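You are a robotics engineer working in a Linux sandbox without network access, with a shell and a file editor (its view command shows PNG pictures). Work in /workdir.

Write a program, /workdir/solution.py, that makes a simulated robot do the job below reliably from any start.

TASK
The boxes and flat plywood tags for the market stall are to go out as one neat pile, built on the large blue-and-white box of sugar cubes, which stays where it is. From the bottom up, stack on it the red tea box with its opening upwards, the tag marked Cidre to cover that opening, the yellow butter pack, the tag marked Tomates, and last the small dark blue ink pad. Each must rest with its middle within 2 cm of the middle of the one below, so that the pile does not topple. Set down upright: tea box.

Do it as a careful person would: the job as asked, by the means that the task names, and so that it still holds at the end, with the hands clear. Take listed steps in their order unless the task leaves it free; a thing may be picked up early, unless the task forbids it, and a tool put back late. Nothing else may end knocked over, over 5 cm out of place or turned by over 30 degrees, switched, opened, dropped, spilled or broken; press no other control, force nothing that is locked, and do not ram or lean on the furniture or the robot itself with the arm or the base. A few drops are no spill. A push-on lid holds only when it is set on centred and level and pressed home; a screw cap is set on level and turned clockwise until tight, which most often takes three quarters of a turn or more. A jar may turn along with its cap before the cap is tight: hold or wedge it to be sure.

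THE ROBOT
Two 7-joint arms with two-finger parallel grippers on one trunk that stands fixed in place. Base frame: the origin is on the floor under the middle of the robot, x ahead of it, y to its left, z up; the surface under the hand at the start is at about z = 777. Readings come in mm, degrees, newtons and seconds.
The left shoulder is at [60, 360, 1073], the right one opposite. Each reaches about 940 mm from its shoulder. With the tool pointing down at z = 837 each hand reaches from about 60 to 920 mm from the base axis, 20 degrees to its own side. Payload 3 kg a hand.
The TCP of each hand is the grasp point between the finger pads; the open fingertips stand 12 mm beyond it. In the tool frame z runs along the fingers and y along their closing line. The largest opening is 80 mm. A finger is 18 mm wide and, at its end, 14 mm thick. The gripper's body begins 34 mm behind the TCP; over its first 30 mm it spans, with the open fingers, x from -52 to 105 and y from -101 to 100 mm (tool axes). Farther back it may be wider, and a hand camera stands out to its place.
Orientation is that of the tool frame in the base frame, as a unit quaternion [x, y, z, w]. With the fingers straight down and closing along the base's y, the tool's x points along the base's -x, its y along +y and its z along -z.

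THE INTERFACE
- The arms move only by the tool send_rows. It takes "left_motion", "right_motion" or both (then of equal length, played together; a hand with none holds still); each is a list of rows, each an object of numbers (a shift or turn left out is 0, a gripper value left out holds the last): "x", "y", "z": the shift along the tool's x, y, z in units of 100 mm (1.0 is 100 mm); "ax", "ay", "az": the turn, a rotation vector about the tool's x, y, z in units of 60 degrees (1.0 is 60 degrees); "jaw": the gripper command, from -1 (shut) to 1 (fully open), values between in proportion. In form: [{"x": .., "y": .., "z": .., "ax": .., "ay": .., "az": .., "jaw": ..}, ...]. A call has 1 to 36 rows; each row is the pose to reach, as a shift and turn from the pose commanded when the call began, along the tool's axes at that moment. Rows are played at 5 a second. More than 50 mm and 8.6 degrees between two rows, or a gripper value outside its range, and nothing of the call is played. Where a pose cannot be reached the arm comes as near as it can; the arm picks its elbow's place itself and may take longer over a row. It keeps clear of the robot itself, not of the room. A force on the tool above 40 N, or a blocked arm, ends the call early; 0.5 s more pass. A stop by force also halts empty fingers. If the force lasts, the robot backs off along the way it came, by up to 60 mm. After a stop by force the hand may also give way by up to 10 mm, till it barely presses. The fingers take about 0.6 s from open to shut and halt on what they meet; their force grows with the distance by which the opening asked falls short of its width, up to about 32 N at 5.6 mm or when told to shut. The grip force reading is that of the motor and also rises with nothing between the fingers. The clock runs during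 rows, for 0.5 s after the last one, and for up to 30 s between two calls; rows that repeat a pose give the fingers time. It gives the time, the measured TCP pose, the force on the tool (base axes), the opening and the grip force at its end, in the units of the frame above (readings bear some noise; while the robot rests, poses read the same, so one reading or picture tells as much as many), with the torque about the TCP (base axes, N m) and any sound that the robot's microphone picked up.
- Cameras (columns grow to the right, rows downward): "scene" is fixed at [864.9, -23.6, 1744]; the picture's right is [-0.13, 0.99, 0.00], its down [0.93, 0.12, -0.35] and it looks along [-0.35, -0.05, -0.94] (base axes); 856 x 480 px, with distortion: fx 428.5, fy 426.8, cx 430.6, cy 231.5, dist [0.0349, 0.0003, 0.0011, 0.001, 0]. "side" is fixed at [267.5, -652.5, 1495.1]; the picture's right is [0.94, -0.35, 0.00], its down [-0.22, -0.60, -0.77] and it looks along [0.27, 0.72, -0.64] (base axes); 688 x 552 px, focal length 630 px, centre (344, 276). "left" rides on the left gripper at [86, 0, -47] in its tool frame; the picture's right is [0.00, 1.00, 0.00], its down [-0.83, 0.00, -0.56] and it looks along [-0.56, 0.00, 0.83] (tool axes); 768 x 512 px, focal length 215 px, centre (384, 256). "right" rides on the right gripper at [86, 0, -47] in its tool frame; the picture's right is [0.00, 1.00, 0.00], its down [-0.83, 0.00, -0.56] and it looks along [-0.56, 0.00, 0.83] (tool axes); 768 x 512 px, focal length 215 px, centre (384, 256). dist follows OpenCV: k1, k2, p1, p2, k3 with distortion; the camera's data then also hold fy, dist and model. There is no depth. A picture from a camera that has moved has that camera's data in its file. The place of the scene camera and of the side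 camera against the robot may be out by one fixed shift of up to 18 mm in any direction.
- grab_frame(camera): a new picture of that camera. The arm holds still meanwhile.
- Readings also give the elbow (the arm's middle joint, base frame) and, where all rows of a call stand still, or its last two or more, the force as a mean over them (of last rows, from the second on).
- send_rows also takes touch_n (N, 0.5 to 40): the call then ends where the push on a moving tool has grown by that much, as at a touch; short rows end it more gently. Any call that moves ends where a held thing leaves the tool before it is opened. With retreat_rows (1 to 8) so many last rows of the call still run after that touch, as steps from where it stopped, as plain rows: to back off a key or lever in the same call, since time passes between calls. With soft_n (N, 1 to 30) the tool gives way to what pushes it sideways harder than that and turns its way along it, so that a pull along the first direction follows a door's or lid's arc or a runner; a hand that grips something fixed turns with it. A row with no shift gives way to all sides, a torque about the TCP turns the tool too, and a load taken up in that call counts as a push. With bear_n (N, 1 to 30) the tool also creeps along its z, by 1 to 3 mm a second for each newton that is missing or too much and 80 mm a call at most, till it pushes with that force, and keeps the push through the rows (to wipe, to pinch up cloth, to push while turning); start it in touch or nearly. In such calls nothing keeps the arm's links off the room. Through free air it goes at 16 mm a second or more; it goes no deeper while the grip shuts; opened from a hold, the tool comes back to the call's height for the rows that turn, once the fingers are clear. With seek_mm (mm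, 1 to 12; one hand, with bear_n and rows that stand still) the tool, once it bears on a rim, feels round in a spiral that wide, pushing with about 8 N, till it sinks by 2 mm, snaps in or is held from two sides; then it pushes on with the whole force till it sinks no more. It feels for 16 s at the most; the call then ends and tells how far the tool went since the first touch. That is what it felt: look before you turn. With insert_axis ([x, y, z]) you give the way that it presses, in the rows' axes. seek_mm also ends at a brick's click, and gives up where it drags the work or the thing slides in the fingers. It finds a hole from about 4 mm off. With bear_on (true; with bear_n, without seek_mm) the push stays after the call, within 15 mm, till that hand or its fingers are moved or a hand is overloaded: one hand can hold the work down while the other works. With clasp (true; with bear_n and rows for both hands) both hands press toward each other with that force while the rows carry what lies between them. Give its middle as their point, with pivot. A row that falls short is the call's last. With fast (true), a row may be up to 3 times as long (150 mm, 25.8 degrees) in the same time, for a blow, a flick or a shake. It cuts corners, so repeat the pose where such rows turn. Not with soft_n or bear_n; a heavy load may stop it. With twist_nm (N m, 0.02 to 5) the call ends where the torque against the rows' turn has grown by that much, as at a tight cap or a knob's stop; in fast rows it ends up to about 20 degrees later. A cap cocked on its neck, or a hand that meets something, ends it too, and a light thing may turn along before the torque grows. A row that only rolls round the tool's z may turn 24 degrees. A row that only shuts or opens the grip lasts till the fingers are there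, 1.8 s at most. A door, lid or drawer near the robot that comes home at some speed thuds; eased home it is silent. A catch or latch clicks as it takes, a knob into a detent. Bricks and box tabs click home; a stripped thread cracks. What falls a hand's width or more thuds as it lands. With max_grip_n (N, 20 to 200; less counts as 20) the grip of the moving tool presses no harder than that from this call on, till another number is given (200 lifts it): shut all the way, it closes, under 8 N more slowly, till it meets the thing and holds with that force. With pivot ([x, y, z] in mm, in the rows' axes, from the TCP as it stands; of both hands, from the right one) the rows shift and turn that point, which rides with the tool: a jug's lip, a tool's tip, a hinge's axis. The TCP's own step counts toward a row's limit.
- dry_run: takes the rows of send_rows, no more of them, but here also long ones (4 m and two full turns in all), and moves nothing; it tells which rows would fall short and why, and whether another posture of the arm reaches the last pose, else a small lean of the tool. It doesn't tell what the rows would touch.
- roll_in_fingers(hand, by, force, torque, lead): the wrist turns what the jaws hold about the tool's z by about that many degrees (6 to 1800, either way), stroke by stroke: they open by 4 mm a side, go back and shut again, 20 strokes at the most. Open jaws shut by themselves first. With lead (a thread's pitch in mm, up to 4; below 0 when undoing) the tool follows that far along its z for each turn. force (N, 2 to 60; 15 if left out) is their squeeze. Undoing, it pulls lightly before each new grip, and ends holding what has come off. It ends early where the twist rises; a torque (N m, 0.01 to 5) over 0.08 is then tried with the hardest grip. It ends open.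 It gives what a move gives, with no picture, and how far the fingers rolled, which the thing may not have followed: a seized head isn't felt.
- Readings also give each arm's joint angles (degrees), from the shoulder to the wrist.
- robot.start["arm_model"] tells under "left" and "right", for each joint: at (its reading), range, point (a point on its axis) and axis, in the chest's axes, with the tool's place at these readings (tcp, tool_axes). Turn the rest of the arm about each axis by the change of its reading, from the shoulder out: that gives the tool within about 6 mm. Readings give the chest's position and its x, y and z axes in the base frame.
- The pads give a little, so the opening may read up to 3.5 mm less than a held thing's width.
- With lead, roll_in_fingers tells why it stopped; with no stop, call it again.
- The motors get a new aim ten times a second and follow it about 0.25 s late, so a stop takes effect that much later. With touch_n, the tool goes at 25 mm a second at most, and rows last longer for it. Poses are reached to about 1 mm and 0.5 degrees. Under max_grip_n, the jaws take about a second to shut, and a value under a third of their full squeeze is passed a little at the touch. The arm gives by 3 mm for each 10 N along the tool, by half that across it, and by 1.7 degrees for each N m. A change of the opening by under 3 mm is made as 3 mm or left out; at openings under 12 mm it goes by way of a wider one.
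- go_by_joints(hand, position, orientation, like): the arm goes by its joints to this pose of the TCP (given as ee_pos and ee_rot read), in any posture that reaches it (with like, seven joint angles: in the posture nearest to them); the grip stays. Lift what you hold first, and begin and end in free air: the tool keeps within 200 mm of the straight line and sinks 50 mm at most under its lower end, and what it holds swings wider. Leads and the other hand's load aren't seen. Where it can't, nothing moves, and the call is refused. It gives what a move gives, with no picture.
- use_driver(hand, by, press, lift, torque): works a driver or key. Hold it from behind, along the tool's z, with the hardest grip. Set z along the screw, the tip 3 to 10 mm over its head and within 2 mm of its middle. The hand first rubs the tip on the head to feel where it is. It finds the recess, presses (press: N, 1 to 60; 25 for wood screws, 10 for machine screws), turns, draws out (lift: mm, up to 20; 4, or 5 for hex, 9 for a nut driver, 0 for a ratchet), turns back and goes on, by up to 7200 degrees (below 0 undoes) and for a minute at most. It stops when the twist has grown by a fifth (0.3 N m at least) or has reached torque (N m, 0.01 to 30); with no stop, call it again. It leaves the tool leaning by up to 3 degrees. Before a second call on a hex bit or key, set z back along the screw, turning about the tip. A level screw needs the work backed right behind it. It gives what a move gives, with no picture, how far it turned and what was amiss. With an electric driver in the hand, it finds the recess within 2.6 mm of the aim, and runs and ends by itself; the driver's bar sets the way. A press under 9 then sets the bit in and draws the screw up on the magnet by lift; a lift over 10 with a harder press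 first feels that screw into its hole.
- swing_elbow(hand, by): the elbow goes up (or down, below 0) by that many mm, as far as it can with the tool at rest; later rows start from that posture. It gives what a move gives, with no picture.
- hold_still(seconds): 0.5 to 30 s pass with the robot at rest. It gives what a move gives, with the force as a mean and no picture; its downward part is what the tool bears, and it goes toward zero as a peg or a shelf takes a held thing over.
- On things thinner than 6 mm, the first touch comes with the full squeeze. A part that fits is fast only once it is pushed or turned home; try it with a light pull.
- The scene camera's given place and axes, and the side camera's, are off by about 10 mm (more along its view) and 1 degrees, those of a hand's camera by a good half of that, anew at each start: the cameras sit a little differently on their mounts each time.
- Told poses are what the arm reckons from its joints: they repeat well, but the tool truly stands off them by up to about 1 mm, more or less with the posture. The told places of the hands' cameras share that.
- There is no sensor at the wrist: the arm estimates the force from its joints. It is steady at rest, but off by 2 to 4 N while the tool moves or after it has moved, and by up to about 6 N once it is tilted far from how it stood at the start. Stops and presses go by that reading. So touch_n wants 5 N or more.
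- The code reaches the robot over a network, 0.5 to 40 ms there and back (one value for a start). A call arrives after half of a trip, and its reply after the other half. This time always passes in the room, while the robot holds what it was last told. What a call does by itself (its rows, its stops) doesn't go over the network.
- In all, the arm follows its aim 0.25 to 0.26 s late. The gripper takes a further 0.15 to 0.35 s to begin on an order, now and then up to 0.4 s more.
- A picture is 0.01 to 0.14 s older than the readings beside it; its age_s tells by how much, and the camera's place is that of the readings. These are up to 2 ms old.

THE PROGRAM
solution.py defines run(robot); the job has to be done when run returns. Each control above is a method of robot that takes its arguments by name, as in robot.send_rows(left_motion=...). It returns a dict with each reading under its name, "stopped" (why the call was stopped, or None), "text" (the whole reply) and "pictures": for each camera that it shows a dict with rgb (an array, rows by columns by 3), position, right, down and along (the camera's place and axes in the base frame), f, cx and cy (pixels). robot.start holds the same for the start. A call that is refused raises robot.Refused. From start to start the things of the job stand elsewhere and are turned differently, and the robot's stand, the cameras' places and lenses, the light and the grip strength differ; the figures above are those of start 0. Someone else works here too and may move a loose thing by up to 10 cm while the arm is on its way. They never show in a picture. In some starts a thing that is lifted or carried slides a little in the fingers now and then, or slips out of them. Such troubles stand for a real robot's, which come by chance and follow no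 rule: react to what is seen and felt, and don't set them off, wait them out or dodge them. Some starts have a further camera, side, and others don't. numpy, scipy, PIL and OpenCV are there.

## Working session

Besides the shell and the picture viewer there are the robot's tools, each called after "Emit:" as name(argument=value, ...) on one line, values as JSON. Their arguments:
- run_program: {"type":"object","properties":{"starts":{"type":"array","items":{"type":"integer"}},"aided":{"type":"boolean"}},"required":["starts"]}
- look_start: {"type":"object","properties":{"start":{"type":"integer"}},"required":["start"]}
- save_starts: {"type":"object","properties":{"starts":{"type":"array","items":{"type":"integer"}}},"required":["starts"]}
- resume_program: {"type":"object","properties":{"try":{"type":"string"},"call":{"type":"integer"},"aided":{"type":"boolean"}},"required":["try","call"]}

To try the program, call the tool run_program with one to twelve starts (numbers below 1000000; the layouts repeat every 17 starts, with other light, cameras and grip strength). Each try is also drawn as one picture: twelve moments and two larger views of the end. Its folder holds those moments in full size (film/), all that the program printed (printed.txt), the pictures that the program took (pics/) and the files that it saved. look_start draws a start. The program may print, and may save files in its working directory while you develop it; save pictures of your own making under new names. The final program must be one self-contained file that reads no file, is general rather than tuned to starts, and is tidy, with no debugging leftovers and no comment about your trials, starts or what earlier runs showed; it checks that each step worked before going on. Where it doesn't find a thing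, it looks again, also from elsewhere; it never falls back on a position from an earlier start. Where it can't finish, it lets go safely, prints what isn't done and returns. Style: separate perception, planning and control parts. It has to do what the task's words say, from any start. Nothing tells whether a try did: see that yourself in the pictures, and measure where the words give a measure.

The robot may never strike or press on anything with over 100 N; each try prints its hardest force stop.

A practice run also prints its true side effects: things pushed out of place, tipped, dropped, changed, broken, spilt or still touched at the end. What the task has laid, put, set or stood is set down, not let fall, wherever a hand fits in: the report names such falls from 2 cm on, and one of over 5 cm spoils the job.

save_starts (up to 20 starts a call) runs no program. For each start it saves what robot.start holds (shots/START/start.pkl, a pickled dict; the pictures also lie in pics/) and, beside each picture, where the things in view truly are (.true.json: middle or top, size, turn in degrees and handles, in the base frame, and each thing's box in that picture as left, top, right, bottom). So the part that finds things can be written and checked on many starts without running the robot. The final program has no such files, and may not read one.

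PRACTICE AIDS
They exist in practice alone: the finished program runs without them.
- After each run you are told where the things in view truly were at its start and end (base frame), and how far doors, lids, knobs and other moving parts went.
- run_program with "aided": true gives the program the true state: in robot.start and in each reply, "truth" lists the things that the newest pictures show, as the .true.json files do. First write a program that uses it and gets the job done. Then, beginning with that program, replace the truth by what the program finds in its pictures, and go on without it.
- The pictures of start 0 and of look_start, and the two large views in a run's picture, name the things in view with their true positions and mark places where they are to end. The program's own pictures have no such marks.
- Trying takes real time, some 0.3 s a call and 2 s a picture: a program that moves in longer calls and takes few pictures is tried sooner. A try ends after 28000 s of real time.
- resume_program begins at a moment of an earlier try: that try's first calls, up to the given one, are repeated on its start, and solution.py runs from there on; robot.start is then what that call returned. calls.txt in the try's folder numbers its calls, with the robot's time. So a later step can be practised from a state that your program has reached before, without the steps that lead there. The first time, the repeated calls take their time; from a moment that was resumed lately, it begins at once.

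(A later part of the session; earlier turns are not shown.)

View /workdir/viz/m.png

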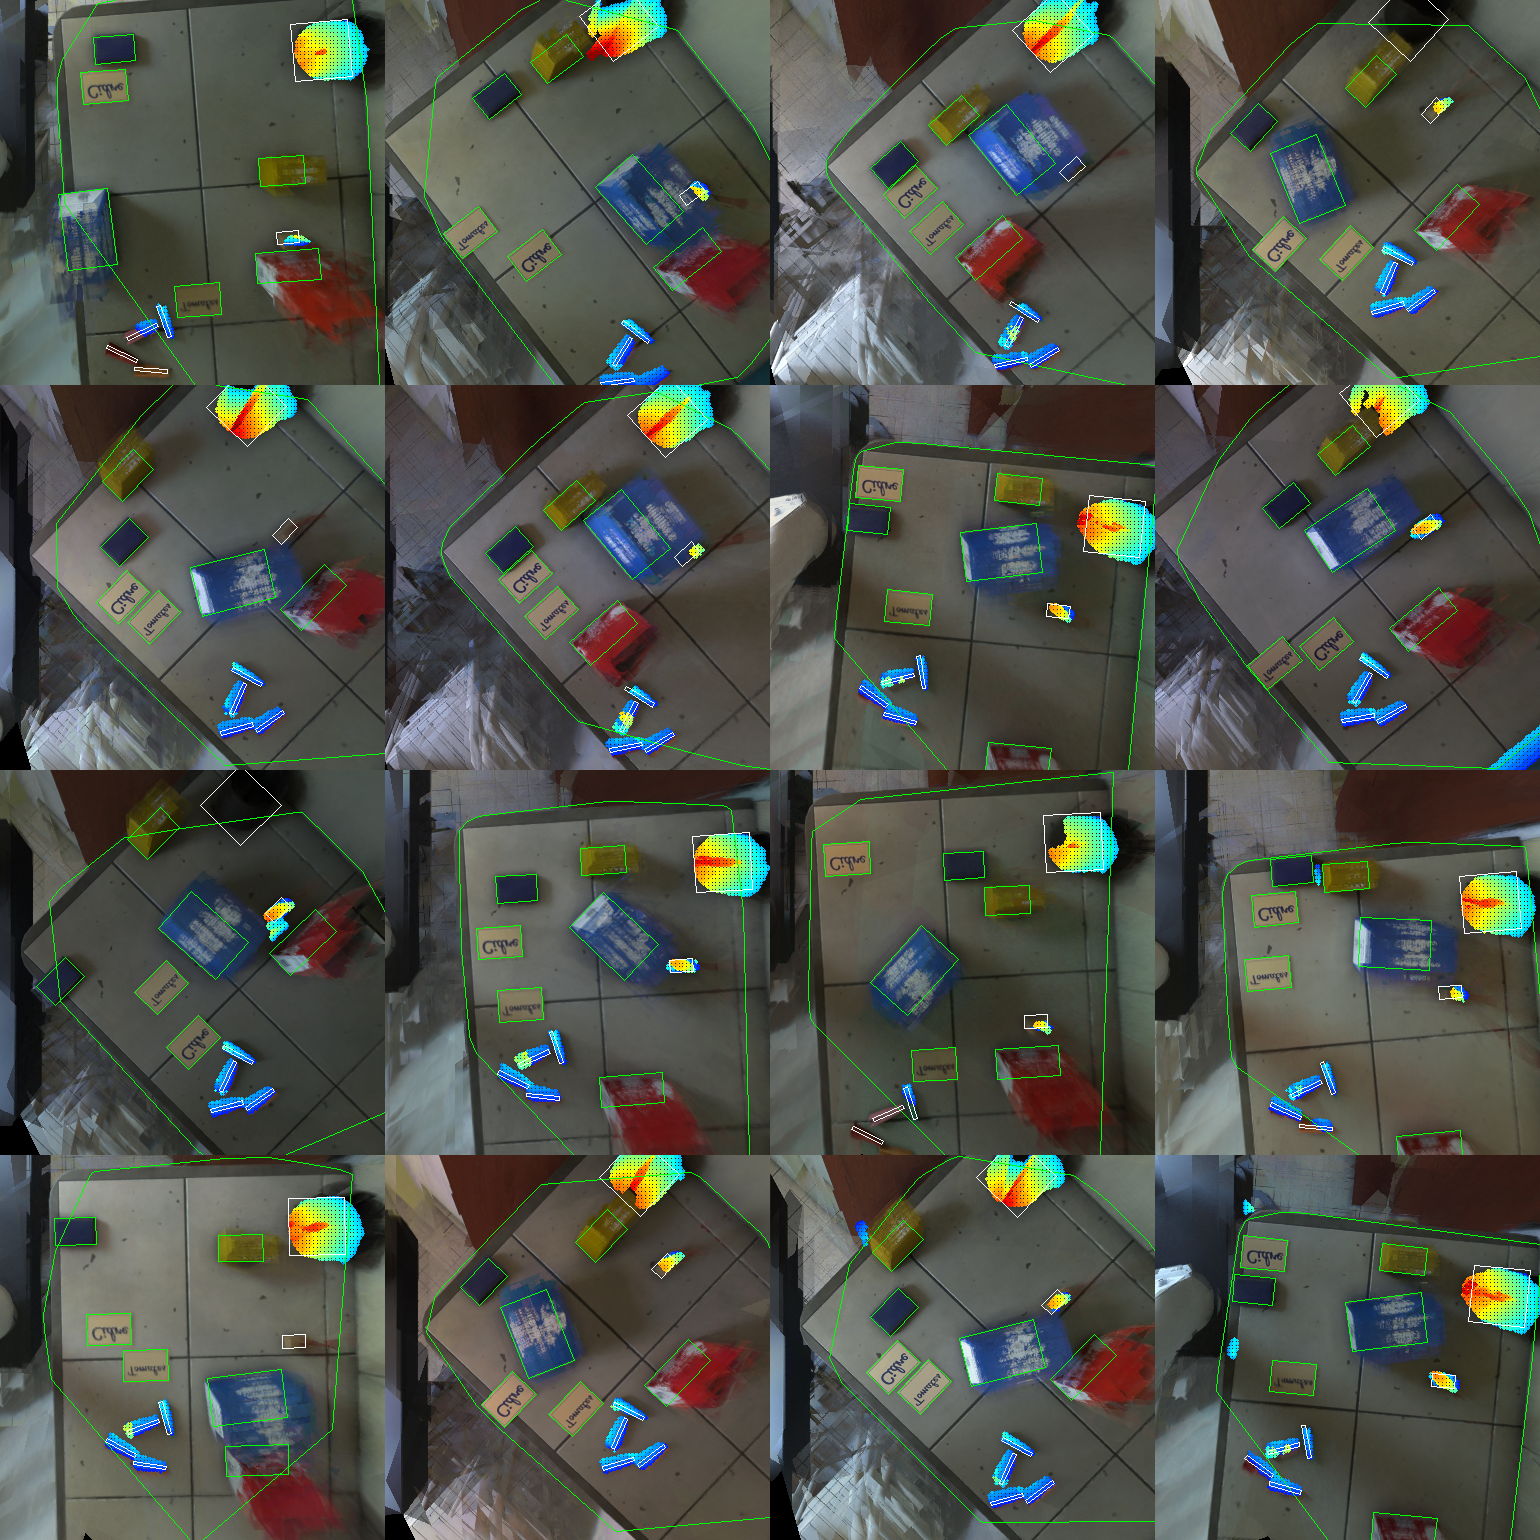

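```bash
cd /workdir && wc -l src/* && cat src/00_head.py src/10_see.py
```

```text
  200 src/00_head.py
  202 src/10_see.py
  374 src/15_find.py
  388 src/20_plan.py
   97 src/30_arm.py
   27 src/35_spy.py
  131 src/40_aided1.py
  105 src/40_aided2.py
 1524 total
"""Stack the tea box, two tags, the butter pack and the ink pad on the sugar box.

Lengths are in mm and angles in degrees. Poses are 4 x 4 matrices, in the base
frame unless their name says otherwise.
"""

import functools
import itertools
from dataclasses import dataclass, replace

import cv2
import numpy as np
from scipy import ndimage
from scipy.optimize import least_squares
from scipy.spatial import cKDTree
from scipy.spatial.transform import Rotation

SUGAR, TEA, BUTTER, INK = "sugar box", "tea box", "butter pack", "ink pad"
CIDRE, TOMATES = "tag Cidre", "tag Tomates"
TAGS = (CIDRE, TOMATES)
PILE = (SUGAR, TEA, CIDRE, BUTTER, TOMATES, INK)
BELOW = dict(zip(PILE[1:], PILE))
SIDES = ("left", "right")

# Rough length, width and height; the pictures and the fingers refine them.
ROUGH_SIZE = {
    SUGAR: (170, 112, 54),
    TEA: (140, 66, 78),
    CIDRE: (100, 70, 3),
    BUTTER: (100, 62, 40),
    TOMATES: (100, 70, 3),
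    INK: (90, 60, 14),
}
ROUGH_COUNTER_Z = 777.0


class Setback(Exception):
    """A step did not work; it may after another look."""


# ---------------------------------------------------------------------------
# Geometry
# ---------------------------------------------------------------------------


def make_pose(position=(0, 0, 0), rotation=None):
    pose = np.eye(4)
    pose[:3, 3] = position
    if rotation is not None:
        pose[:3, :3] = rotation.as_matrix()
    return pose


def level_pose(position, yaw):
    return make_pose(position, Rotation.from_euler("z", yaw, degrees=True))


def tool_pose(position, yaw, lean=0.0):
    """Fingers down, leaning ahead by lean; the camera looks toward yaw."""
    return make_pose(position, Rotation.from_euler("ZY", [yaw, 180 - lean], degrees=True))


def tool_angles(pose):
    """The yaw and lean of a tool pose."""
    yaw = np.arctan2(-pose[0, 1], pose[1, 1])
    ahead = pose[0, 2] * np.cos(yaw) + pose[1, 2] * np.sin(yaw)
    return np.degrees(yaw), np.degrees(np.arctan2(ahead, -pose[2, 2]))


def shifted(pose, shift):
    moved = pose.copy()
    moved[..., :len(shift), 3] += shift
    return moved


def raised(pose, height):
    return shifted(pose, (0, 0, height))


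def transform(pose, points):
    return points @ pose[:3, :3].T + pose[:3, 3]


def localise(pose, points):
    return (points - pose[:3, 3]) @ pose[:3, :3]


def pose_gap(first, second):
    """The distance and the angle between two poses."""
    turn = Rotation.from_matrix(first[:3, :3].T @ second[:3, :3])
    return np.linalg.norm(first[:3, 3] - second[:3, 3]), np.degrees(turn.magnitude())


def wrap(angle, period=360.0):
    return (angle + period / 2) % period - period / 2


def unit(vectors):
    return vectors / np.maximum(np.linalg.norm(vectors, axis=-1, keepdims=True), 1e-9)


def grid_points(*axes):
    return np.stack(np.meshgrid(*axes, indexing="ij"), axis=-1).reshape(-1, len(axes))


def box_distance(points, low, high):
    """Signed distance of points from the axis-aligned box between two corners."""
    outside = np.maximum(np.asarray(low) - points, points - np.asarray(high))
    return np.linalg.norm(np.maximum(outside, 0), axis=-1) + np.minimum(outside.max(axis=-1), 0)


@dataclass(frozen=True)
class Box:
    """A cuboid; as it lies, its own x runs along it, y across and z upward."""

    pose: np.ndarray
    size: np.ndarray

    @property
    def centre(self):
        return self.pose[:3, 3]

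    @property
    def yaw(self):
        return np.degrees(np.arctan2(self.pose[1, 0], self.pose[0, 0]))

    @property
    def tilt(self):
        return np.degrees(np.arccos(min(self.pose[2, 2], 1.0)))

    @property
    def corners(self):
        return transform(self.pose, grid_points(*[(-0.5, 0.5)] * 3) * self.size)

    @property
    def top(self):
        return self.corners[:, 2].max()

    @property
    def bottom(self):
        return self.corners[:, 2].min()

    def at(self, pose):
        return replace(self, pose=pose)

    def grown(self, growth):
        return replace(self, size=self.size + growth)

    def distance(self, points):
        return box_distance(localise(self.pose, points), -self.size / 2, self.size / 2)

    def offset_from(self, other):
        return np.linalg.norm(self.centre[:2] - other.centre[:2])

    def parting(self, other):
        """The gap to another box, and the normal (toward this one) and offset of a plane between them."""
        axes = np.vstack([sign * box.pose[:3, :3].T for box in (self, other) for sign in (1, -1)])
        own, others = (self.corners @ axes.T).min(axis=0), (other.corners @ axes.T).max(axis=0)
        best = np.argmax(own - others)
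        return own[best] - others[best], axes[best], others[best]

    def may_hide(self, other, eye):
        _, normal, offset = self.parting(other)
        return eye @ normal > offset

    def surface(self, spacing=6.0):
        """Points all over the six faces."""
        counts = np.ceil(self.size / spacing).astype(int) + 1
        points = grid_points(*[np.linspace(-0.5, 0.5, count) for count in counts])
        return transform(self.pose, points[np.abs(points).max(axis=1) > 0.499] * self.size)

    def points(self):
        return self.surface()


@dataclass(frozen=True)
class Scene:
    """The things of the job by name, points on all else, and the counter's outline and height."""

    things: dict
    clutter: np.ndarray
    outline: np.ndarray
    floor: float

    def obstacles(self, but=None):
        return np.vstack([self.clutter, *(box.points for name, box in self.things.items() if name != but)])

    def with_thing(self, name, box):
        return replace(self, things={**self.things, name: box})

    def without(self, *names):
        return replace(self, things={name: box for name, box in self.things.items() if name not in names})

    def depth(self, position):
        """How far a position lies inside the counter's outline."""
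        return cv2.pointPolygonTest(np.float32(self.outline), tuple(map(float, position[:2])), True)



# ---------------------------------------------------------------------------
# Perception
# ---------------------------------------------------------------------------


@dataclass(eq=False)
class Camera:
    """What has been learnt about one hand camera: its shift on the mount and its colour cast."""

    mount: np.ndarray
    white: np.ndarray


class View:
    """One picture of a hand camera."""

    def __init__(self, picture, camera, tool, opening):
        self.camera, self.tool, self.opening = camera, tool, opening
        self.rgb = np.ascontiguousarray(picture["rgb"], np.uint8)
        self.told = make_pose(picture["position"], Rotation.from_matrix(
            np.column_stack([picture[axis] for axis in ("right", "down", "along")])))
        self.lens = np.array([[picture["f"], 0, picture["cx"] - 0.5],
                              [0, picture.get("fy", picture["f"]), picture["cy"] - 0.5], [0, 0, 1]])

    @property
    def pose(self):
        return self.told @ self.camera.mount

    def project(self, points):
        local = localise(self.pose, points) @ self.lens.T
        return local[..., :2] / np.maximum(local[..., 2:], 1.0)

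    def shows(self, point):
        """Whether a point lies in the picture or just outside it."""
        size = np.array(self.rgb.shape[1::-1])
        return localise(self.pose, point)[2] > 10 and (np.abs(self.project(point) - size / 2) < 0.55 * size).all()

    def mask_without(self, boxes):
        """A picture that is 1 where neither the gripper's body nor one of the boxes shows."""
        mask = np.zeros(self.rgb.shape[:2], np.uint8)
        mask[1:int(0.86 * len(mask)), 1:-1] = 1
        for box in boxes:
            points = box.surface(20)
            points = points[localise(self.pose, points)[:, 2] > 5]
            if len(points):
                cv2.fillConvexPoly(mask, cv2.convexHull(np.int32(self.project(points).round())), 0)
        return mask

    def fingers(self):
        """Boxes round the tips and the roots of this hand's fingers."""
        parts = ((np.array([22, 18, 23]), 3), (np.array([24, 23, 10]), -13), (np.array([26, 30, 28]), -32))
        return [Box(self.tool @ make_pose((0, side * (self.opening + size[1] - 3) / 2, height)), size)
                for side in (1, -1) for size, height in parts]

    def unmasked(self):
        return self.mask_without(self.fingers)

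    def colours(self):
        """Red over green, blue over green and brightness, as logarithms and against the counter's grey."""
        smooth = cv2.GaussianBlur(np.float32(self.rgb), (0, 0), 0.8)
        red, green, blue = cv2.split(np.log((smooth + 4) / np.float32(self.camera.white + 4)))
        return red - green, blue - green, np.maximum.reduce([red, green, blue])

    def from_above(self, image, grid, height):
        """The image as it looks from above if all that it shows lies at this height."""
        plane = np.array([[grid.step, 0, 0], [0, grid.step, 0], [*grid.origin, height] - self.pose[:3, 3]])
        mapping = self.lens @ (plane @ self.pose[:3, :3]).T
        warped = cv2.warpPerspective(image, mapping, (grid.count,) * 2, flags=cv2.INTER_LINEAR | cv2.WARP_INVERSE_MAP)
        cells = np.arange(grid.count)
        warped[mapping[2, 0] * cells + mapping[2, 1] * cells[:, None] + mapping[2, 2] < 1] = 0
        return warped


@dataclass(frozen=True)
class Grid:
    """A square map of the counter; its columns run along x and its rows along y."""

    middle: np.ndarray
    radius: float
    step: float

    @property
    def origin(self):
        return self.middle[:2] - self.radius

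    @property
    def count(self):
        return int(2 * self.radius / self.step) + 1

    def place(self, cells):
        return self.origin + self.step * np.asarray(cells)


def landmarks(view, grid, height):
    """Places on the counter, rays (camera frame) and descriptors of a view's distinct spots."""
    grey = cv2.createCLAHE(3.0, (6, 4)).apply(cv2.cvtColor(view.rgb, cv2.COLOR_RGB2GRAY))
    mask = cv2.erode(view.from_above(view.unmasked, grid, height), np.ones((9, 9), np.uint8))
    image = view.from_above(grey, grid, height)
    sift = cv2.SIFT_create(1500, contrastThreshold=0.02)
    upright = {spot.pt: cv2.KeyPoint(*spot.pt, spot.size, 0, 0, spot.octave) for spot in sift.detect(image, mask)}
    spots, descriptors = sift.compute(image, list(upright.values()))
    places = grid.place(np.reshape([spot.pt for spot in spots], (-1, 2)))
    rays = unit(localise(view.pose, np.column_stack([places, np.full(len(places), height)])))
    return places, rays, descriptors


def match_landmarks(views, grid, height):
    """For each spot found in two views: the indices of those views and its ray in each."""
    found = [landmarks(view, grid, height) for view in views]
    indices, rays = [], []
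    for (a, first), (b, second) in itertools.combinations(enumerate(found), 2):
        if min(len(first[0]), len(second[0])) < 2:
            continue
        nearby = np.uint8(np.linalg.norm(first[0][:, None] - second[0], axis=-1) < 90)
        for pair in cv2.BFMatcher().knnMatch(first[2], second[2], 2, nearby):
            if len(pair) == 2 and pair[0].distance < min(0.7 * pair[1].distance, 280):
                indices.append((a, b))
                rays.append((first[1][pair[0].queryIdx], second[1][pair[0].trainIdx]))
    return np.array(indices), np.array(rays)


def triangulate(poses, rays):
    """Where pairs of rays meet, by what angle (radians) they miss each other, and the sine between them."""
    origins, ways = poses[..., :3, 3], np.einsum("npij,npj->npi", poses[..., :3, :3], rays)
    across = np.cross(ways[:, 0], ways[:, 1])
    sine = np.maximum(np.linalg.norm(across, axis=1), 1e-6)
    base = origins[:, 1] - origins[:, 0]
    ranges = (np.cross(base[:, None], ways[:, ::-1]) * across[:, None]).sum(-1) / sine[:, None] ** 2
    miss = (base * across).sum(-1) / sine / np.maximum(np.linalg.norm(ranges, axis=1), 100)
    return (origins + ranges[..., None] * ways).mean(axis=1), miss, sine


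def calibrate(views, middle, height):
    """Set the cameras' mounts so that the views agree; gives the landmarks that several views confirm."""
    cameras = list(dict.fromkeys(view.camera for view in views))
    indices, rays = match_landmarks(views, Grid(middle, 520, 1.25), height)
    if len(indices) < 40:
        raise Setback("the pictures show too little to calibrate the cameras")

    def meet(values):
        for camera, (shift, turn) in zip(cameras, values.reshape(-1, 2, 3)):
            camera.mount = make_pose(6 * shift, Rotation.from_rotvec(0.6 * turn, degrees=True))
        return triangulate(np.array([view.pose for view in views])[indices], rays)

    def residuals(values, scale):
        miss = meet(values)[1] / scale
        return np.concatenate([np.sign(miss) * np.sqrt(np.log1p(miss ** 2)), values])

    values = np.zeros(6 * len(cameras))
    for scale in (0.02, 0.006, 0.002):
        values = least_squares(residuals, values, args=(scale,), max_nfev=25).x
    points, miss, sine = meet(values)
    sound = (np.abs(miss) < 0.003) & (sine > 0.25)
    points, indices = points[sound], indices[sound]
    groups = cKDTree(points).query_ball_point(points, 2.5)
    confirmed = [points[group].mean(axis=0) for group in groups if len(np.unique(indices[group])) >= 4]
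    return np.reshape(confirmed, (-1, 3))



def counter_height(landmarks):
    """The height of the lowest level that many landmarks share."""
    heights = landmarks[np.abs(landmarks[:, 2] - ROUGH_COUNTER_Z) < 25, 2]
    if len(heights) < 20:
        raise Setback("the pictures show too little of the counter")
    return np.percentile(heights[np.abs(heights - np.median(heights)) < 5], 5) - 0.5


def agreed_edges(views, grid, height):
    """For each cell, how well (0 to 1) the views agree on an edge there at this height."""
    ways, seen = 0, 0
    for view in views:
        grey = np.log(cv2.cvtColor(view.rgb, cv2.COLOR_RGB2GRAY) + np.float32(12))
        plan = view.from_above(cv2.GaussianBlur(grey, (0, 0), 0.7), grid, height)
        plan = cv2.GaussianBlur(plan, (0, 0), 0.8) - cv2.GaussianBlur(plan, (0, 0), 3)
        slope = cv2.Sobel(plan, -1, 1, 0) + 1j * cv2.Sobel(plan, -1, 0, 1)
        mask = cv2.erode(view.from_above(view.unmasked, grid, height), np.ones((9, 9), np.uint8))
        ways, seen = ways + mask * slope / np.hypot(np.abs(slope), 0.04), seen + mask
    return np.abs(ways) / np.maximum(seen, 7)


def counter_outline(views, middle, height):
    """The convex outline of the joints, stains and rims that lie at the counter's height."""
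    grid = Grid(middle, 560, 2.0)
    lower, level, higher = (agreed_edges(views, grid, height + rise) for rise in (-20, 0, 20))
    labels, _ = ndimage.label((level > 0.72) & (level > np.maximum(lower, higher) + 0.15), np.ones((3, 3)))
    cells = np.argwhere((labels > 0) & (np.bincount(labels.ravel())[labels] >= 30))
    if len(cells) < 300:
        raise Setback("the pictures show too little of the counter")
    return cv2.convexHull(np.float32(grid.place(cells[:, ::-1])))[:, 0]


def balance_white(views, grid, height):
    """Take the commonest colour within the grid, the counter's grey, as each camera's white."""
    for camera in {view.camera for view in views}:
        pixels = [view.from_above(view.rgb, grid, height)[view.from_above(view.unmasked, grid, height) > 0]
                  for view in views if view.camera is camera]
        camera.white = np.median(np.vstack(pixels), axis=0)
```

```bash
cd /workdir && cat src/15_find.py
```

```text
def ramp(values, zero, one):
    return np.clip((values - zero) / (one - zero), 0, 1)


def any_blue(red, blue, bright):
    return ramp(blue - 0.5 * red, 0.2, 0.5) * ramp(blue, 0.1, 0.25)


def navy(red, blue, bright):
    return ramp(blue, 0.15, 0.35) * ramp(red + 0.45 * blue, -0.12, 0.0)


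def scarlet(red, blue, bright):
    return ramp(red, 0.3, 0.7) * ramp(blue, -0.8, -0.5) * ramp(bright, -1.3, -0.6)


def yellow(red, blue, bright):
    return ramp(blue + red, -0.25, -0.55) * ramp(red, -0.25, -0.1)


def plywood(red, blue, bright):
    return (ramp(red - blue + 0.2 * bright, 0.06, 0.42) * ramp(blue + red, -0.5, -0.3) * ramp(blue + red, 0.25, 0.1)
            * ramp(bright, -0.8, -0.4))


def charcoal(red, blue, bright):
    return ramp(bright, -0.4, -0.9) * ramp(red - blue, 0.2, 0.0)


def colourful(red, blue, bright):
    return ramp(np.hypot(red, 0.7 * blue), 0.22, 0.34)


def black(red, blue, bright):
    return ramp(bright, -0.5, -0.9)


@dataclass(frozen=True)
class Look:
    """The tint and shape of a thing.

    Rings of four vertices, each given by its shares of the length, width and
    height, are joined by walls; after these come the base and the lid. The
    faces whose numbers are in bare lack the tint. axes tells which of its
    usual length, width and height lie along, across and upward.
    """

    tint: object = None
    rings: tuple = ((1, 1, -0.5), (1, 1, 0.5))
    bare: tuple = ()
    axes: tuple = (0, 1, 2)

    def vertices(self):
        ring = np.array([(0.5, 0.5, 1), (-0.5, 0.5, 1), (-0.5, -0.5, 1), (0.5, -0.5, 1)])
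        return np.vstack([ring * shares for shares in self.rings])

    def faces(self):
        """Vertex indices, anticlockwise as seen from outside."""
        top = len(self.vertices) - 4
        walls = [np.add(ring, (i, (i + 1) % 4, (i + 1) % 4 + 4, i + 4)) for ring in range(0, top, 4) for i in range(4)]
        return np.array([*walls, (3, 2, 1, 0), top + np.arange(4)])

    def tinted_faces(self):
        return np.delete(self.faces, list(self.bare), axis=0)


def border(faces, pixels):
    """Pairs of vertex indices round those of the faces that show, given the vertices' pixels."""
    sides = {pair for face in faces.tolist() if cv2.contourArea(np.float32(pixels[face]), True) < 0
             for pair in zip(face, face[1:] + face[:1])}
    return {pair for pair in sides if pair[::-1] not in sides}


CUBOID = Look()
CARTON = ((0.98, 0.86, -0.5), (0.97, 0.91, 0.08), (0.92, 0.75, 0.54))
PADDED_CASE = ((1, 1, -0.5), (1, 1, 0.35), (0.9, 0.85, 0.5))

# For each thing, the ways in which it may lie, the usual one first.
LOOKS = {
    SUGAR: [Look(any_blue)],
    TEA: [Look(scarlet, CARTON, bare=(1, 3, 9))],
    CIDRE: [Look(plywood)],
    BUTTER: [Look(yellow), Look(yellow, axes=(0, 2, 1)), Look(yellow, axes=(1, 2, 0))],
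    TOMATES: [Look(plywood)],
    INK: [Look(navy, PADDED_CASE, bare=tuple(range(9))), Look(charcoal)],
}


@dataclass(frozen=True)
class Thing(Box):
    """A box that has been seen, and how it looks as it lies."""

    look: Look

    def lying_as(self, look):
        return Thing(self.pose, self.size[np.argsort(self.look.axes)][list(look.axes)], look)


# How far a fit may shift (3), turn (3) and stretch (3) a box, along its own axes.
RESTING = np.array([15, 15, 0, 0, 0, 15, 0, 0, 0])
LOOSE = np.array([15, 15, 10, 15, 15, 15, 0, 0, 0])
UNMEASURED = np.array([15, 15, 0, 0, 0, 15, 0.03, 0.03, 0.03])
PINCHED = np.array([10, 0.3, 10, 1, 8, 0.5, 0, 0, 0])

# Merits of a sighting.
CREDIBLE, CERTAIN = 1.08, 1.33


def vary(poses, changes):
    """Poses, each shifted and turned along its own axes."""
    steps = np.zeros(changes.shape[:-1] + (4, 4)) + np.eye(4)
    steps[..., :3, 3] = changes[..., :3]
    steps[..., :3, :3] = Rotation.from_rotvec(changes[..., 3:6], degrees=True).as_matrix()
    return poses @ steps


def sample(image, pixels):
    """An image's values at an array of pixel positions."""
    flat = np.float32(np.clip(pixels, -1, 9999)).reshape(len(pixels), -1, 2)
    values = cv2.remap(image, flat, None, cv2.INTER_LINEAR, borderMode=cv2.BORDER_REPLICATE)
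    return values.reshape(pixels.shape[:-1] + image.shape[2:])


def sum_within(row_sums, polygons):
    """An image's sum within each convex, anticlockwise polygon, from its running sums along the rows."""
    x, y = np.moveaxis(polygons, (-1, -2), (0, 1))[..., None]
    top, bottom = np.clip([y.min(axis=0), y.max(axis=0)], 0, len(row_sums))
    rows = top + (bottom - top) * np.arange(0.05, 1, 0.1, dtype=np.float32)
    fall = np.roll(y, -1, axis=0) - y + 1e-6
    columns = x + (rows - y) * ((np.roll(x, -1, axis=0) - x) / fall)
    left, right = np.where(fall > 0, columns, -np.inf).max(axis=0), np.where(fall > 0, np.inf, columns).min(axis=0)
    before, through = (sample(row_sums, np.stack([ends, rows], axis=-1)) for ends in (left, right))
    return np.maximum(through - before, 0).mean(axis=-2) * (bottom - top)


class Clue:
    """What one view shows of a thing that is near a guess, among other things that may hide it."""

    def __init__(self, view, guess, others):
        self.view, self.look = view, guess.look
        screens = [*view.fingers, *(other.grown(4) for other in others)]
        self.open = np.float32(view.mask_without(box for box in screens if box.may_hide(guess, view.pose[:3, 3])))
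        self.pixel_size = max(localise(view.pose, guess.centre)[2], 40) / view.lens[0, 0]
        tint = self.look.tint(*view.colours)
        window = view.project(guess.centre) + grid_points(*[np.linspace(-85, 85, 30)] * 2) / self.pixel_size
        faint, strong = np.percentile(sample(tint, window), (40, 94))
        self.tint = np.float32(ramp(tint, min(faint, 0.5), max(strong, min(faint, 0.5) + 0.4)))
        self.sums = np.cumsum(weighted(self.tint, self.open), axis=1)

    def areas(self, look, poses, size, zoom=1.0):
        """For each pose, how much (square mm) of the faces shows with the right tint, and at all."""
        pixels = self.view.project((look.vertices * size) @ poses[:, :3, :3].swapaxes(1, 2) + poses[:, None, :3, 3])
        pixels += (zoom - 1) * (pixels - np.median(pixels, axis=1, keepdims=True))
        return sum_within(self.sums, np.float32(pixels)[:, look.tinted_faces]).sum(axis=1).T * self.pixel_size ** 2

    def _border_points(self, box):
        """Points on a box's border as shares of its size, their normals, and whether the tint ends there."""
        vertices = self.look.vertices
        pixels = self.view.project(transform(box.pose, vertices * box.size))
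        tinted = border(self.look.tinted_faces, pixels)
        rows = []
        for first, last in sorted(tinted | border(self.look.faces, pixels)):
            course = pixels[last] - pixels[first]
            count = int(min(np.linalg.norm((vertices[last] - vertices[first]) * box.size) / 4, np.hypot(*course) / 3))
            normal = unit(course)[::-1] * (-1, 1)
            rows += [(*share, *normal, (first, last) in tinted)
                     for share in np.linspace(vertices[first], vertices[last], count + 2)[1:-1]]
        return np.split(np.reshape(rows, (-1, 6)), (3, 5), axis=1)

    def edges(self, box, scope):
        """For the points of a box's border that show: shares, normals, the nearest edge and its strength."""
        shares, normals, tinted = self._border_points(box)
        if not len(shares):
            return shares, normals, normals, np.empty(0)
        points = transform(box.pose, shares * box.size)
        spread = max(scope / self.pixel_size, 1.0)
        offsets = np.arange(-2 * spread - 5, 2 * spread + 5, 0.25)
        lines = self.view.project(points)[:, None] + offsets[:, None] * normals[:, None]
        print_width = int(4 * (3 + 1.5 / self.pixel_size))
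        tint = ndimage.grey_closing(sample(self.tint, lines), (1, print_width))
        colour = ndimage.grey_closing(np.log(sample(self.view.rgb, lines) + np.float32(15)), (1, print_width, 1))
        fading = np.clip(-15 * ndimage.gaussian_filter1d(tint, 5, axis=1, order=1), 0, 1)
        change = 20 * np.linalg.norm(ndimage.gaussian_filter1d(colour, 2, axis=1, order=1), axis=2)
        strength = change / (1 + change) * np.where(tinted, 0.15 + fading, 0.5)
        best = np.arange(len(lines)), (strength * np.exp(-0.5 * (offsets / spread) ** 2)).argmax(axis=1)
        seen = sample(self.open, lines[:, np.abs(offsets) < 2]).min(axis=1) > 0.5
        seen &= localise(self.view.pose, points)[:, 2] > 10
        return shares[seen], normals[seen], lines[best][seen], strength[best][seen]


def overlap(clues, poses, size):
    """For each pose, how well (0 to 1) the thing's faces coincide with its tint in the pictures."""
    hit, shown = sum(clue.areas(clue.look, poses, size) for clue in clues)
    around = sum(clue.areas(CUBOID, poses, size, zoom=1.45)[0] for clue in clues)
    return hit / (shown + np.maximum(around - hit, 0) + 100 * len(clues))


def search(clues, box, freedom, floor, yaws=(0,)):
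    """The box moved to where it overlaps best, by a random search that narrows down."""
    random = np.random.default_rng(0)
    poses = np.array([box.pose @ level_pose((0, 0, 0), yaw) for yaw in yaws])
    for spread in (1.0, 0.8, 0.6, 0.4, 0.25, 0.15):
        parents = np.repeat(poses, 130 // len(poses), axis=0)
        poses = np.vstack([poses, vary(parents, random.normal(size=(len(parents), 9)) * freedom * spread)])
        lowest = poses[:, 2, 3] - np.abs(poses[:, 2, :3]) @ box.size / 2
        poses[:, 2, 3] += np.maximum(floor - lowest, 0)
        poses = poses[np.argsort(-overlap(clues, poses, box.size))[:10]]
    return box.at(poses[0])


def fit_edges(clues, guess, freedom, scopes=(6, 3, 1.5)):
    """The box near a guess whose border lies on the pictures' edges, and the share of it that does."""
    def varied(values):
        growth = guess.size * (values * freedom)[6:]
        return guess.grown(growth).at(raised(vary(guess.pose, values * freedom), growth[2] / 2))

    def misses(values, edges):
        box = varied(values)
        return np.concatenate([
            ((clue.view.project(transform(box.pose, shares * box.size)) - pixels) * normals).sum(axis=1)
            * min(clue.pixel_size, 1.0) for clue, (shares, normals, pixels, _) in zip(clues, edges)])

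    def residuals(values, edges, weights, scope):
        miss = misses(values, edges) / (0.5 * scope)
        return np.concatenate([weights * np.sign(miss) * np.sqrt(np.log1p(miss ** 2)), values])

    values = np.zeros(len(freedom))
    for scope in scopes:
        edges = [clue.edges(varied(values), scope) for clue in clues]
        strengths = np.concatenate([strength for *_, strength in edges])
        values = least_squares(residuals, values, args=(edges, 0.5 * np.sqrt(strengths), scope), max_nfev=10).x
    met = (np.abs(misses(values, edges)) < 1.5) & (strengths > 0.15)
    return varied(values), met.sum() / max(len(met), 12)


@dataclass(frozen=True)
class Sighting:
    """A thing, the share of its border that lies on edges, and its overlap with the right tint."""

    thing: Thing
    support: float = 0.0
    overlap: float = 0.0

    @property
    def merit(self):
        return self.support + 0.7 * self.overlap


def sight(clues, guess, freedom):
    if not clues:
        return Sighting(guess)
    thing, support = fit_edges(clues, guess, freedom)
    return Sighting(thing, support, overlap(clues, thing.pose[None], thing.size)[0])


def gather_clues(views, guess, scene):
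    return [Clue(view, guess, scene.things.values()) for view in views if view.shows(guess.centre)]


def track(views, guess, freedom, scene):
    """The best sighting of a thing at or near the guess; the scene holds the other things."""
    clues = gather_clues(views, guess, scene)
    near = sight(clues, guess, freedom)
    if not clues or near.merit > CERTAIN:
        return near
    farther = sight(clues, search(clues, guess, freedom, min(scene.floor, guess.bottom)), freedom)
    return farther if farther.merit > max(near.merit + 0.1, CREDIBLE) else near


def grid_over(scene, step):
    low, high = scene.outline.min(axis=0), scene.outline.max(axis=0)
    return Grid((low + high) / 2, (high - low).max() / 2 + 80, step)


def agreed_share(views, images, grid, height, least_views):
    """For each cell, the mean of the images' first channel, given the second as its weight."""
    total, seen = cv2.split(sum(view.from_above(image, grid, height) for view, image in zip(views, images)))
    return total / np.maximum(seen, least_views)


def weighted(image, mask):
    return cv2.merge([image * mask, np.float32(mask)])


def likely_spots(views, thing, scene):
    """Places over the counter where the views agree on a patch of a thing's tint, the likeliest first."""
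    grid = grid_over(scene, 6.0)
    images = [cv2.blur(weighted(thing.look.tint(*view.colours), view.unmasked), (3, 3)) for view in views]
    highest = max([scene.floor] + [box.top for box in scene.things.values()])
    heights = np.arange(scene.floor, highest + 10, 12) + thing.size[2] / 2
    blur = np.sqrt(thing.size[0] * thing.size[1]) / 4 / grid.step
    layers = []
    for height in heights:
        agreed = agreed_share(views, images, grid, height, 0.4 * len(views) + 0.5) ** 2
        patches = cv2.GaussianBlur(agreed, (0, 0), blur) - cv2.GaussianBlur(agreed, (0, 0), 3 * blur)
        layers.append(patches * (1 - (height - heights[0]) / 600))
    best, levels = np.max(layers, axis=0), np.argmax(layers, axis=0)
    peaks = np.argwhere((best == ndimage.maximum_filter(best, 9)) & (best > 0.015))
    spots = [np.array([*grid.place((column, row)), heights[levels[row, column]]])
             for row, column in sorted(peaks, key=lambda peak: -best[tuple(peak)])]
    return [spot for spot in spots if scene.depth(spot) > -80]


def sightings_near(views, thing, spot, scene, freedom):
    """Sightings of a thing that lies on the counter, on another thing or, less likely, aslant."""
    clues = gather_clues(views, Thing(make_pose(spot), np.ones(3), thing.look), scene)
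    if not clues:
        return
    yaws = range(0, 180, 15)
    tops = [box.top for box in scene.things.values() if box.distance(np.array([*spot[:2], box.centre[2]])) < 15]
    for ground in (scene.floor, *tops):
        guess = thing.at(make_pose((*spot[:2], ground + thing.size[2] / 2)))
        yield sight(clues, search(clues, guess, RESTING, scene.floor, yaws), freedom)
    aslant = sight(clues, search(clues, thing.at(make_pose(spot)), LOOSE, scene.floor, yaws), LOOSE)
    yield replace(aslant, support=aslant.support - 0.1)


def is_plausible(thing, scene):
    """Whether a thing rests on something, cuts through nothing and is not just a known thing again."""
    gaps = [thing.bottom - scene.floor] + [thing.parting(other)[0] for other in scene.things.values()]
    twins = [other for other in scene.things.values() if other.look.tint is thing.look.tint]
    return -7 < min(gaps) < 14 and all(np.linalg.norm(twin.centre - thing.centre) > 15 for twin in twins)


def find(views, ways_to_lie, scene, freedom=RESTING):
    """The best sighting of a thing anywhere over the counter; the scene holds the other things."""
    best = Sighting(ways_to_lie[0])
    for thing in ways_to_lie:
        for spot in likely_spots(views, thing, scene)[:7]:
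            for sighting in sightings_near(views, thing, spot, scene, freedom):
                if sighting.merit > best.merit and is_plausible(sighting.thing, scene):
                    best = sighting
                if best.merit > CERTAIN:
                    return best
    return best


def lettering_aspect(views, tag, scene):
    """How many times as long as high the word on a tag is, or None if it shows none."""
    along, across = np.linspace(-0.43, 0.43, 87) * tag.size[0], np.linspace(-0.4, 0.4, 57) * tag.size[1]
    points = grid_points(along, across, (tag.size[2] / 2,))
    total, weights = 0, 1e-9
    for clue in gather_clues(views, tag, scene):
        pixels = clue.view.project(transform(tag.pose, points))
        shade = np.log(sample(clue.view.rgb, pixels)[:, 0] + 10.0).reshape(len(along), len(across))
        weight = sample(clue.open, pixels) / clue.pixel_size ** 2
        total, weights = total + weight * ndimage.black_tophat(shade, 11).ravel(), weights + weight
    darkness = total / weights
    strokes = points[darkness > max(0.5 * np.percentile(darkness, 98), 0.15)]
    return strokes[:, 0].std() / strokes[:, 1].std() if len(strokes) > 150 else None


def find_clutter(views, scene):
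    """Points on whatever else stands on the counter: coloured things, and black ones too tall for shadows."""
    grid, points = grid_over(scene, 3.0), [np.empty((0, 3))]
    masks = [view.mask_without([*view.fingers, *(box.grown(10) for box in scene.things.values())]) for view in views]
    rises = np.arange(3, 110, 5)
    for tint, least_layers in ((colourful, 2), (black, 6)):
        images = [weighted(tint(*view.colours), mask) for view, mask in zip(views, masks)]
        solid = np.array([agreed_share(views, images, grid, scene.floor + rise, 3) > 0.72 for rise in rises])
        feet, count = ndimage.label(solid[:least_layers].all(axis=0))
        for foot in (feet == label + 1 for label in range(count)):
            places = grid.place(np.argwhere(foot)[:, ::-1])
            if 20 < len(places) < 3000 and scene.depth(places.mean(axis=0)) > -25:
                column = solid & ndimage.binary_dilation(foot, iterations=2)
                column[1:] &= np.logical_and.accumulate(column.any(axis=(1, 2)))[:-1, None, None]
                cells = np.argwhere(column & ~ndimage.binary_erosion(column))
                points.append(np.column_stack([grid.place(cells[:, :0:-1]), scene.floor + rises[cells[:, 0]] + 2]))
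    return np.vstack(points)
```

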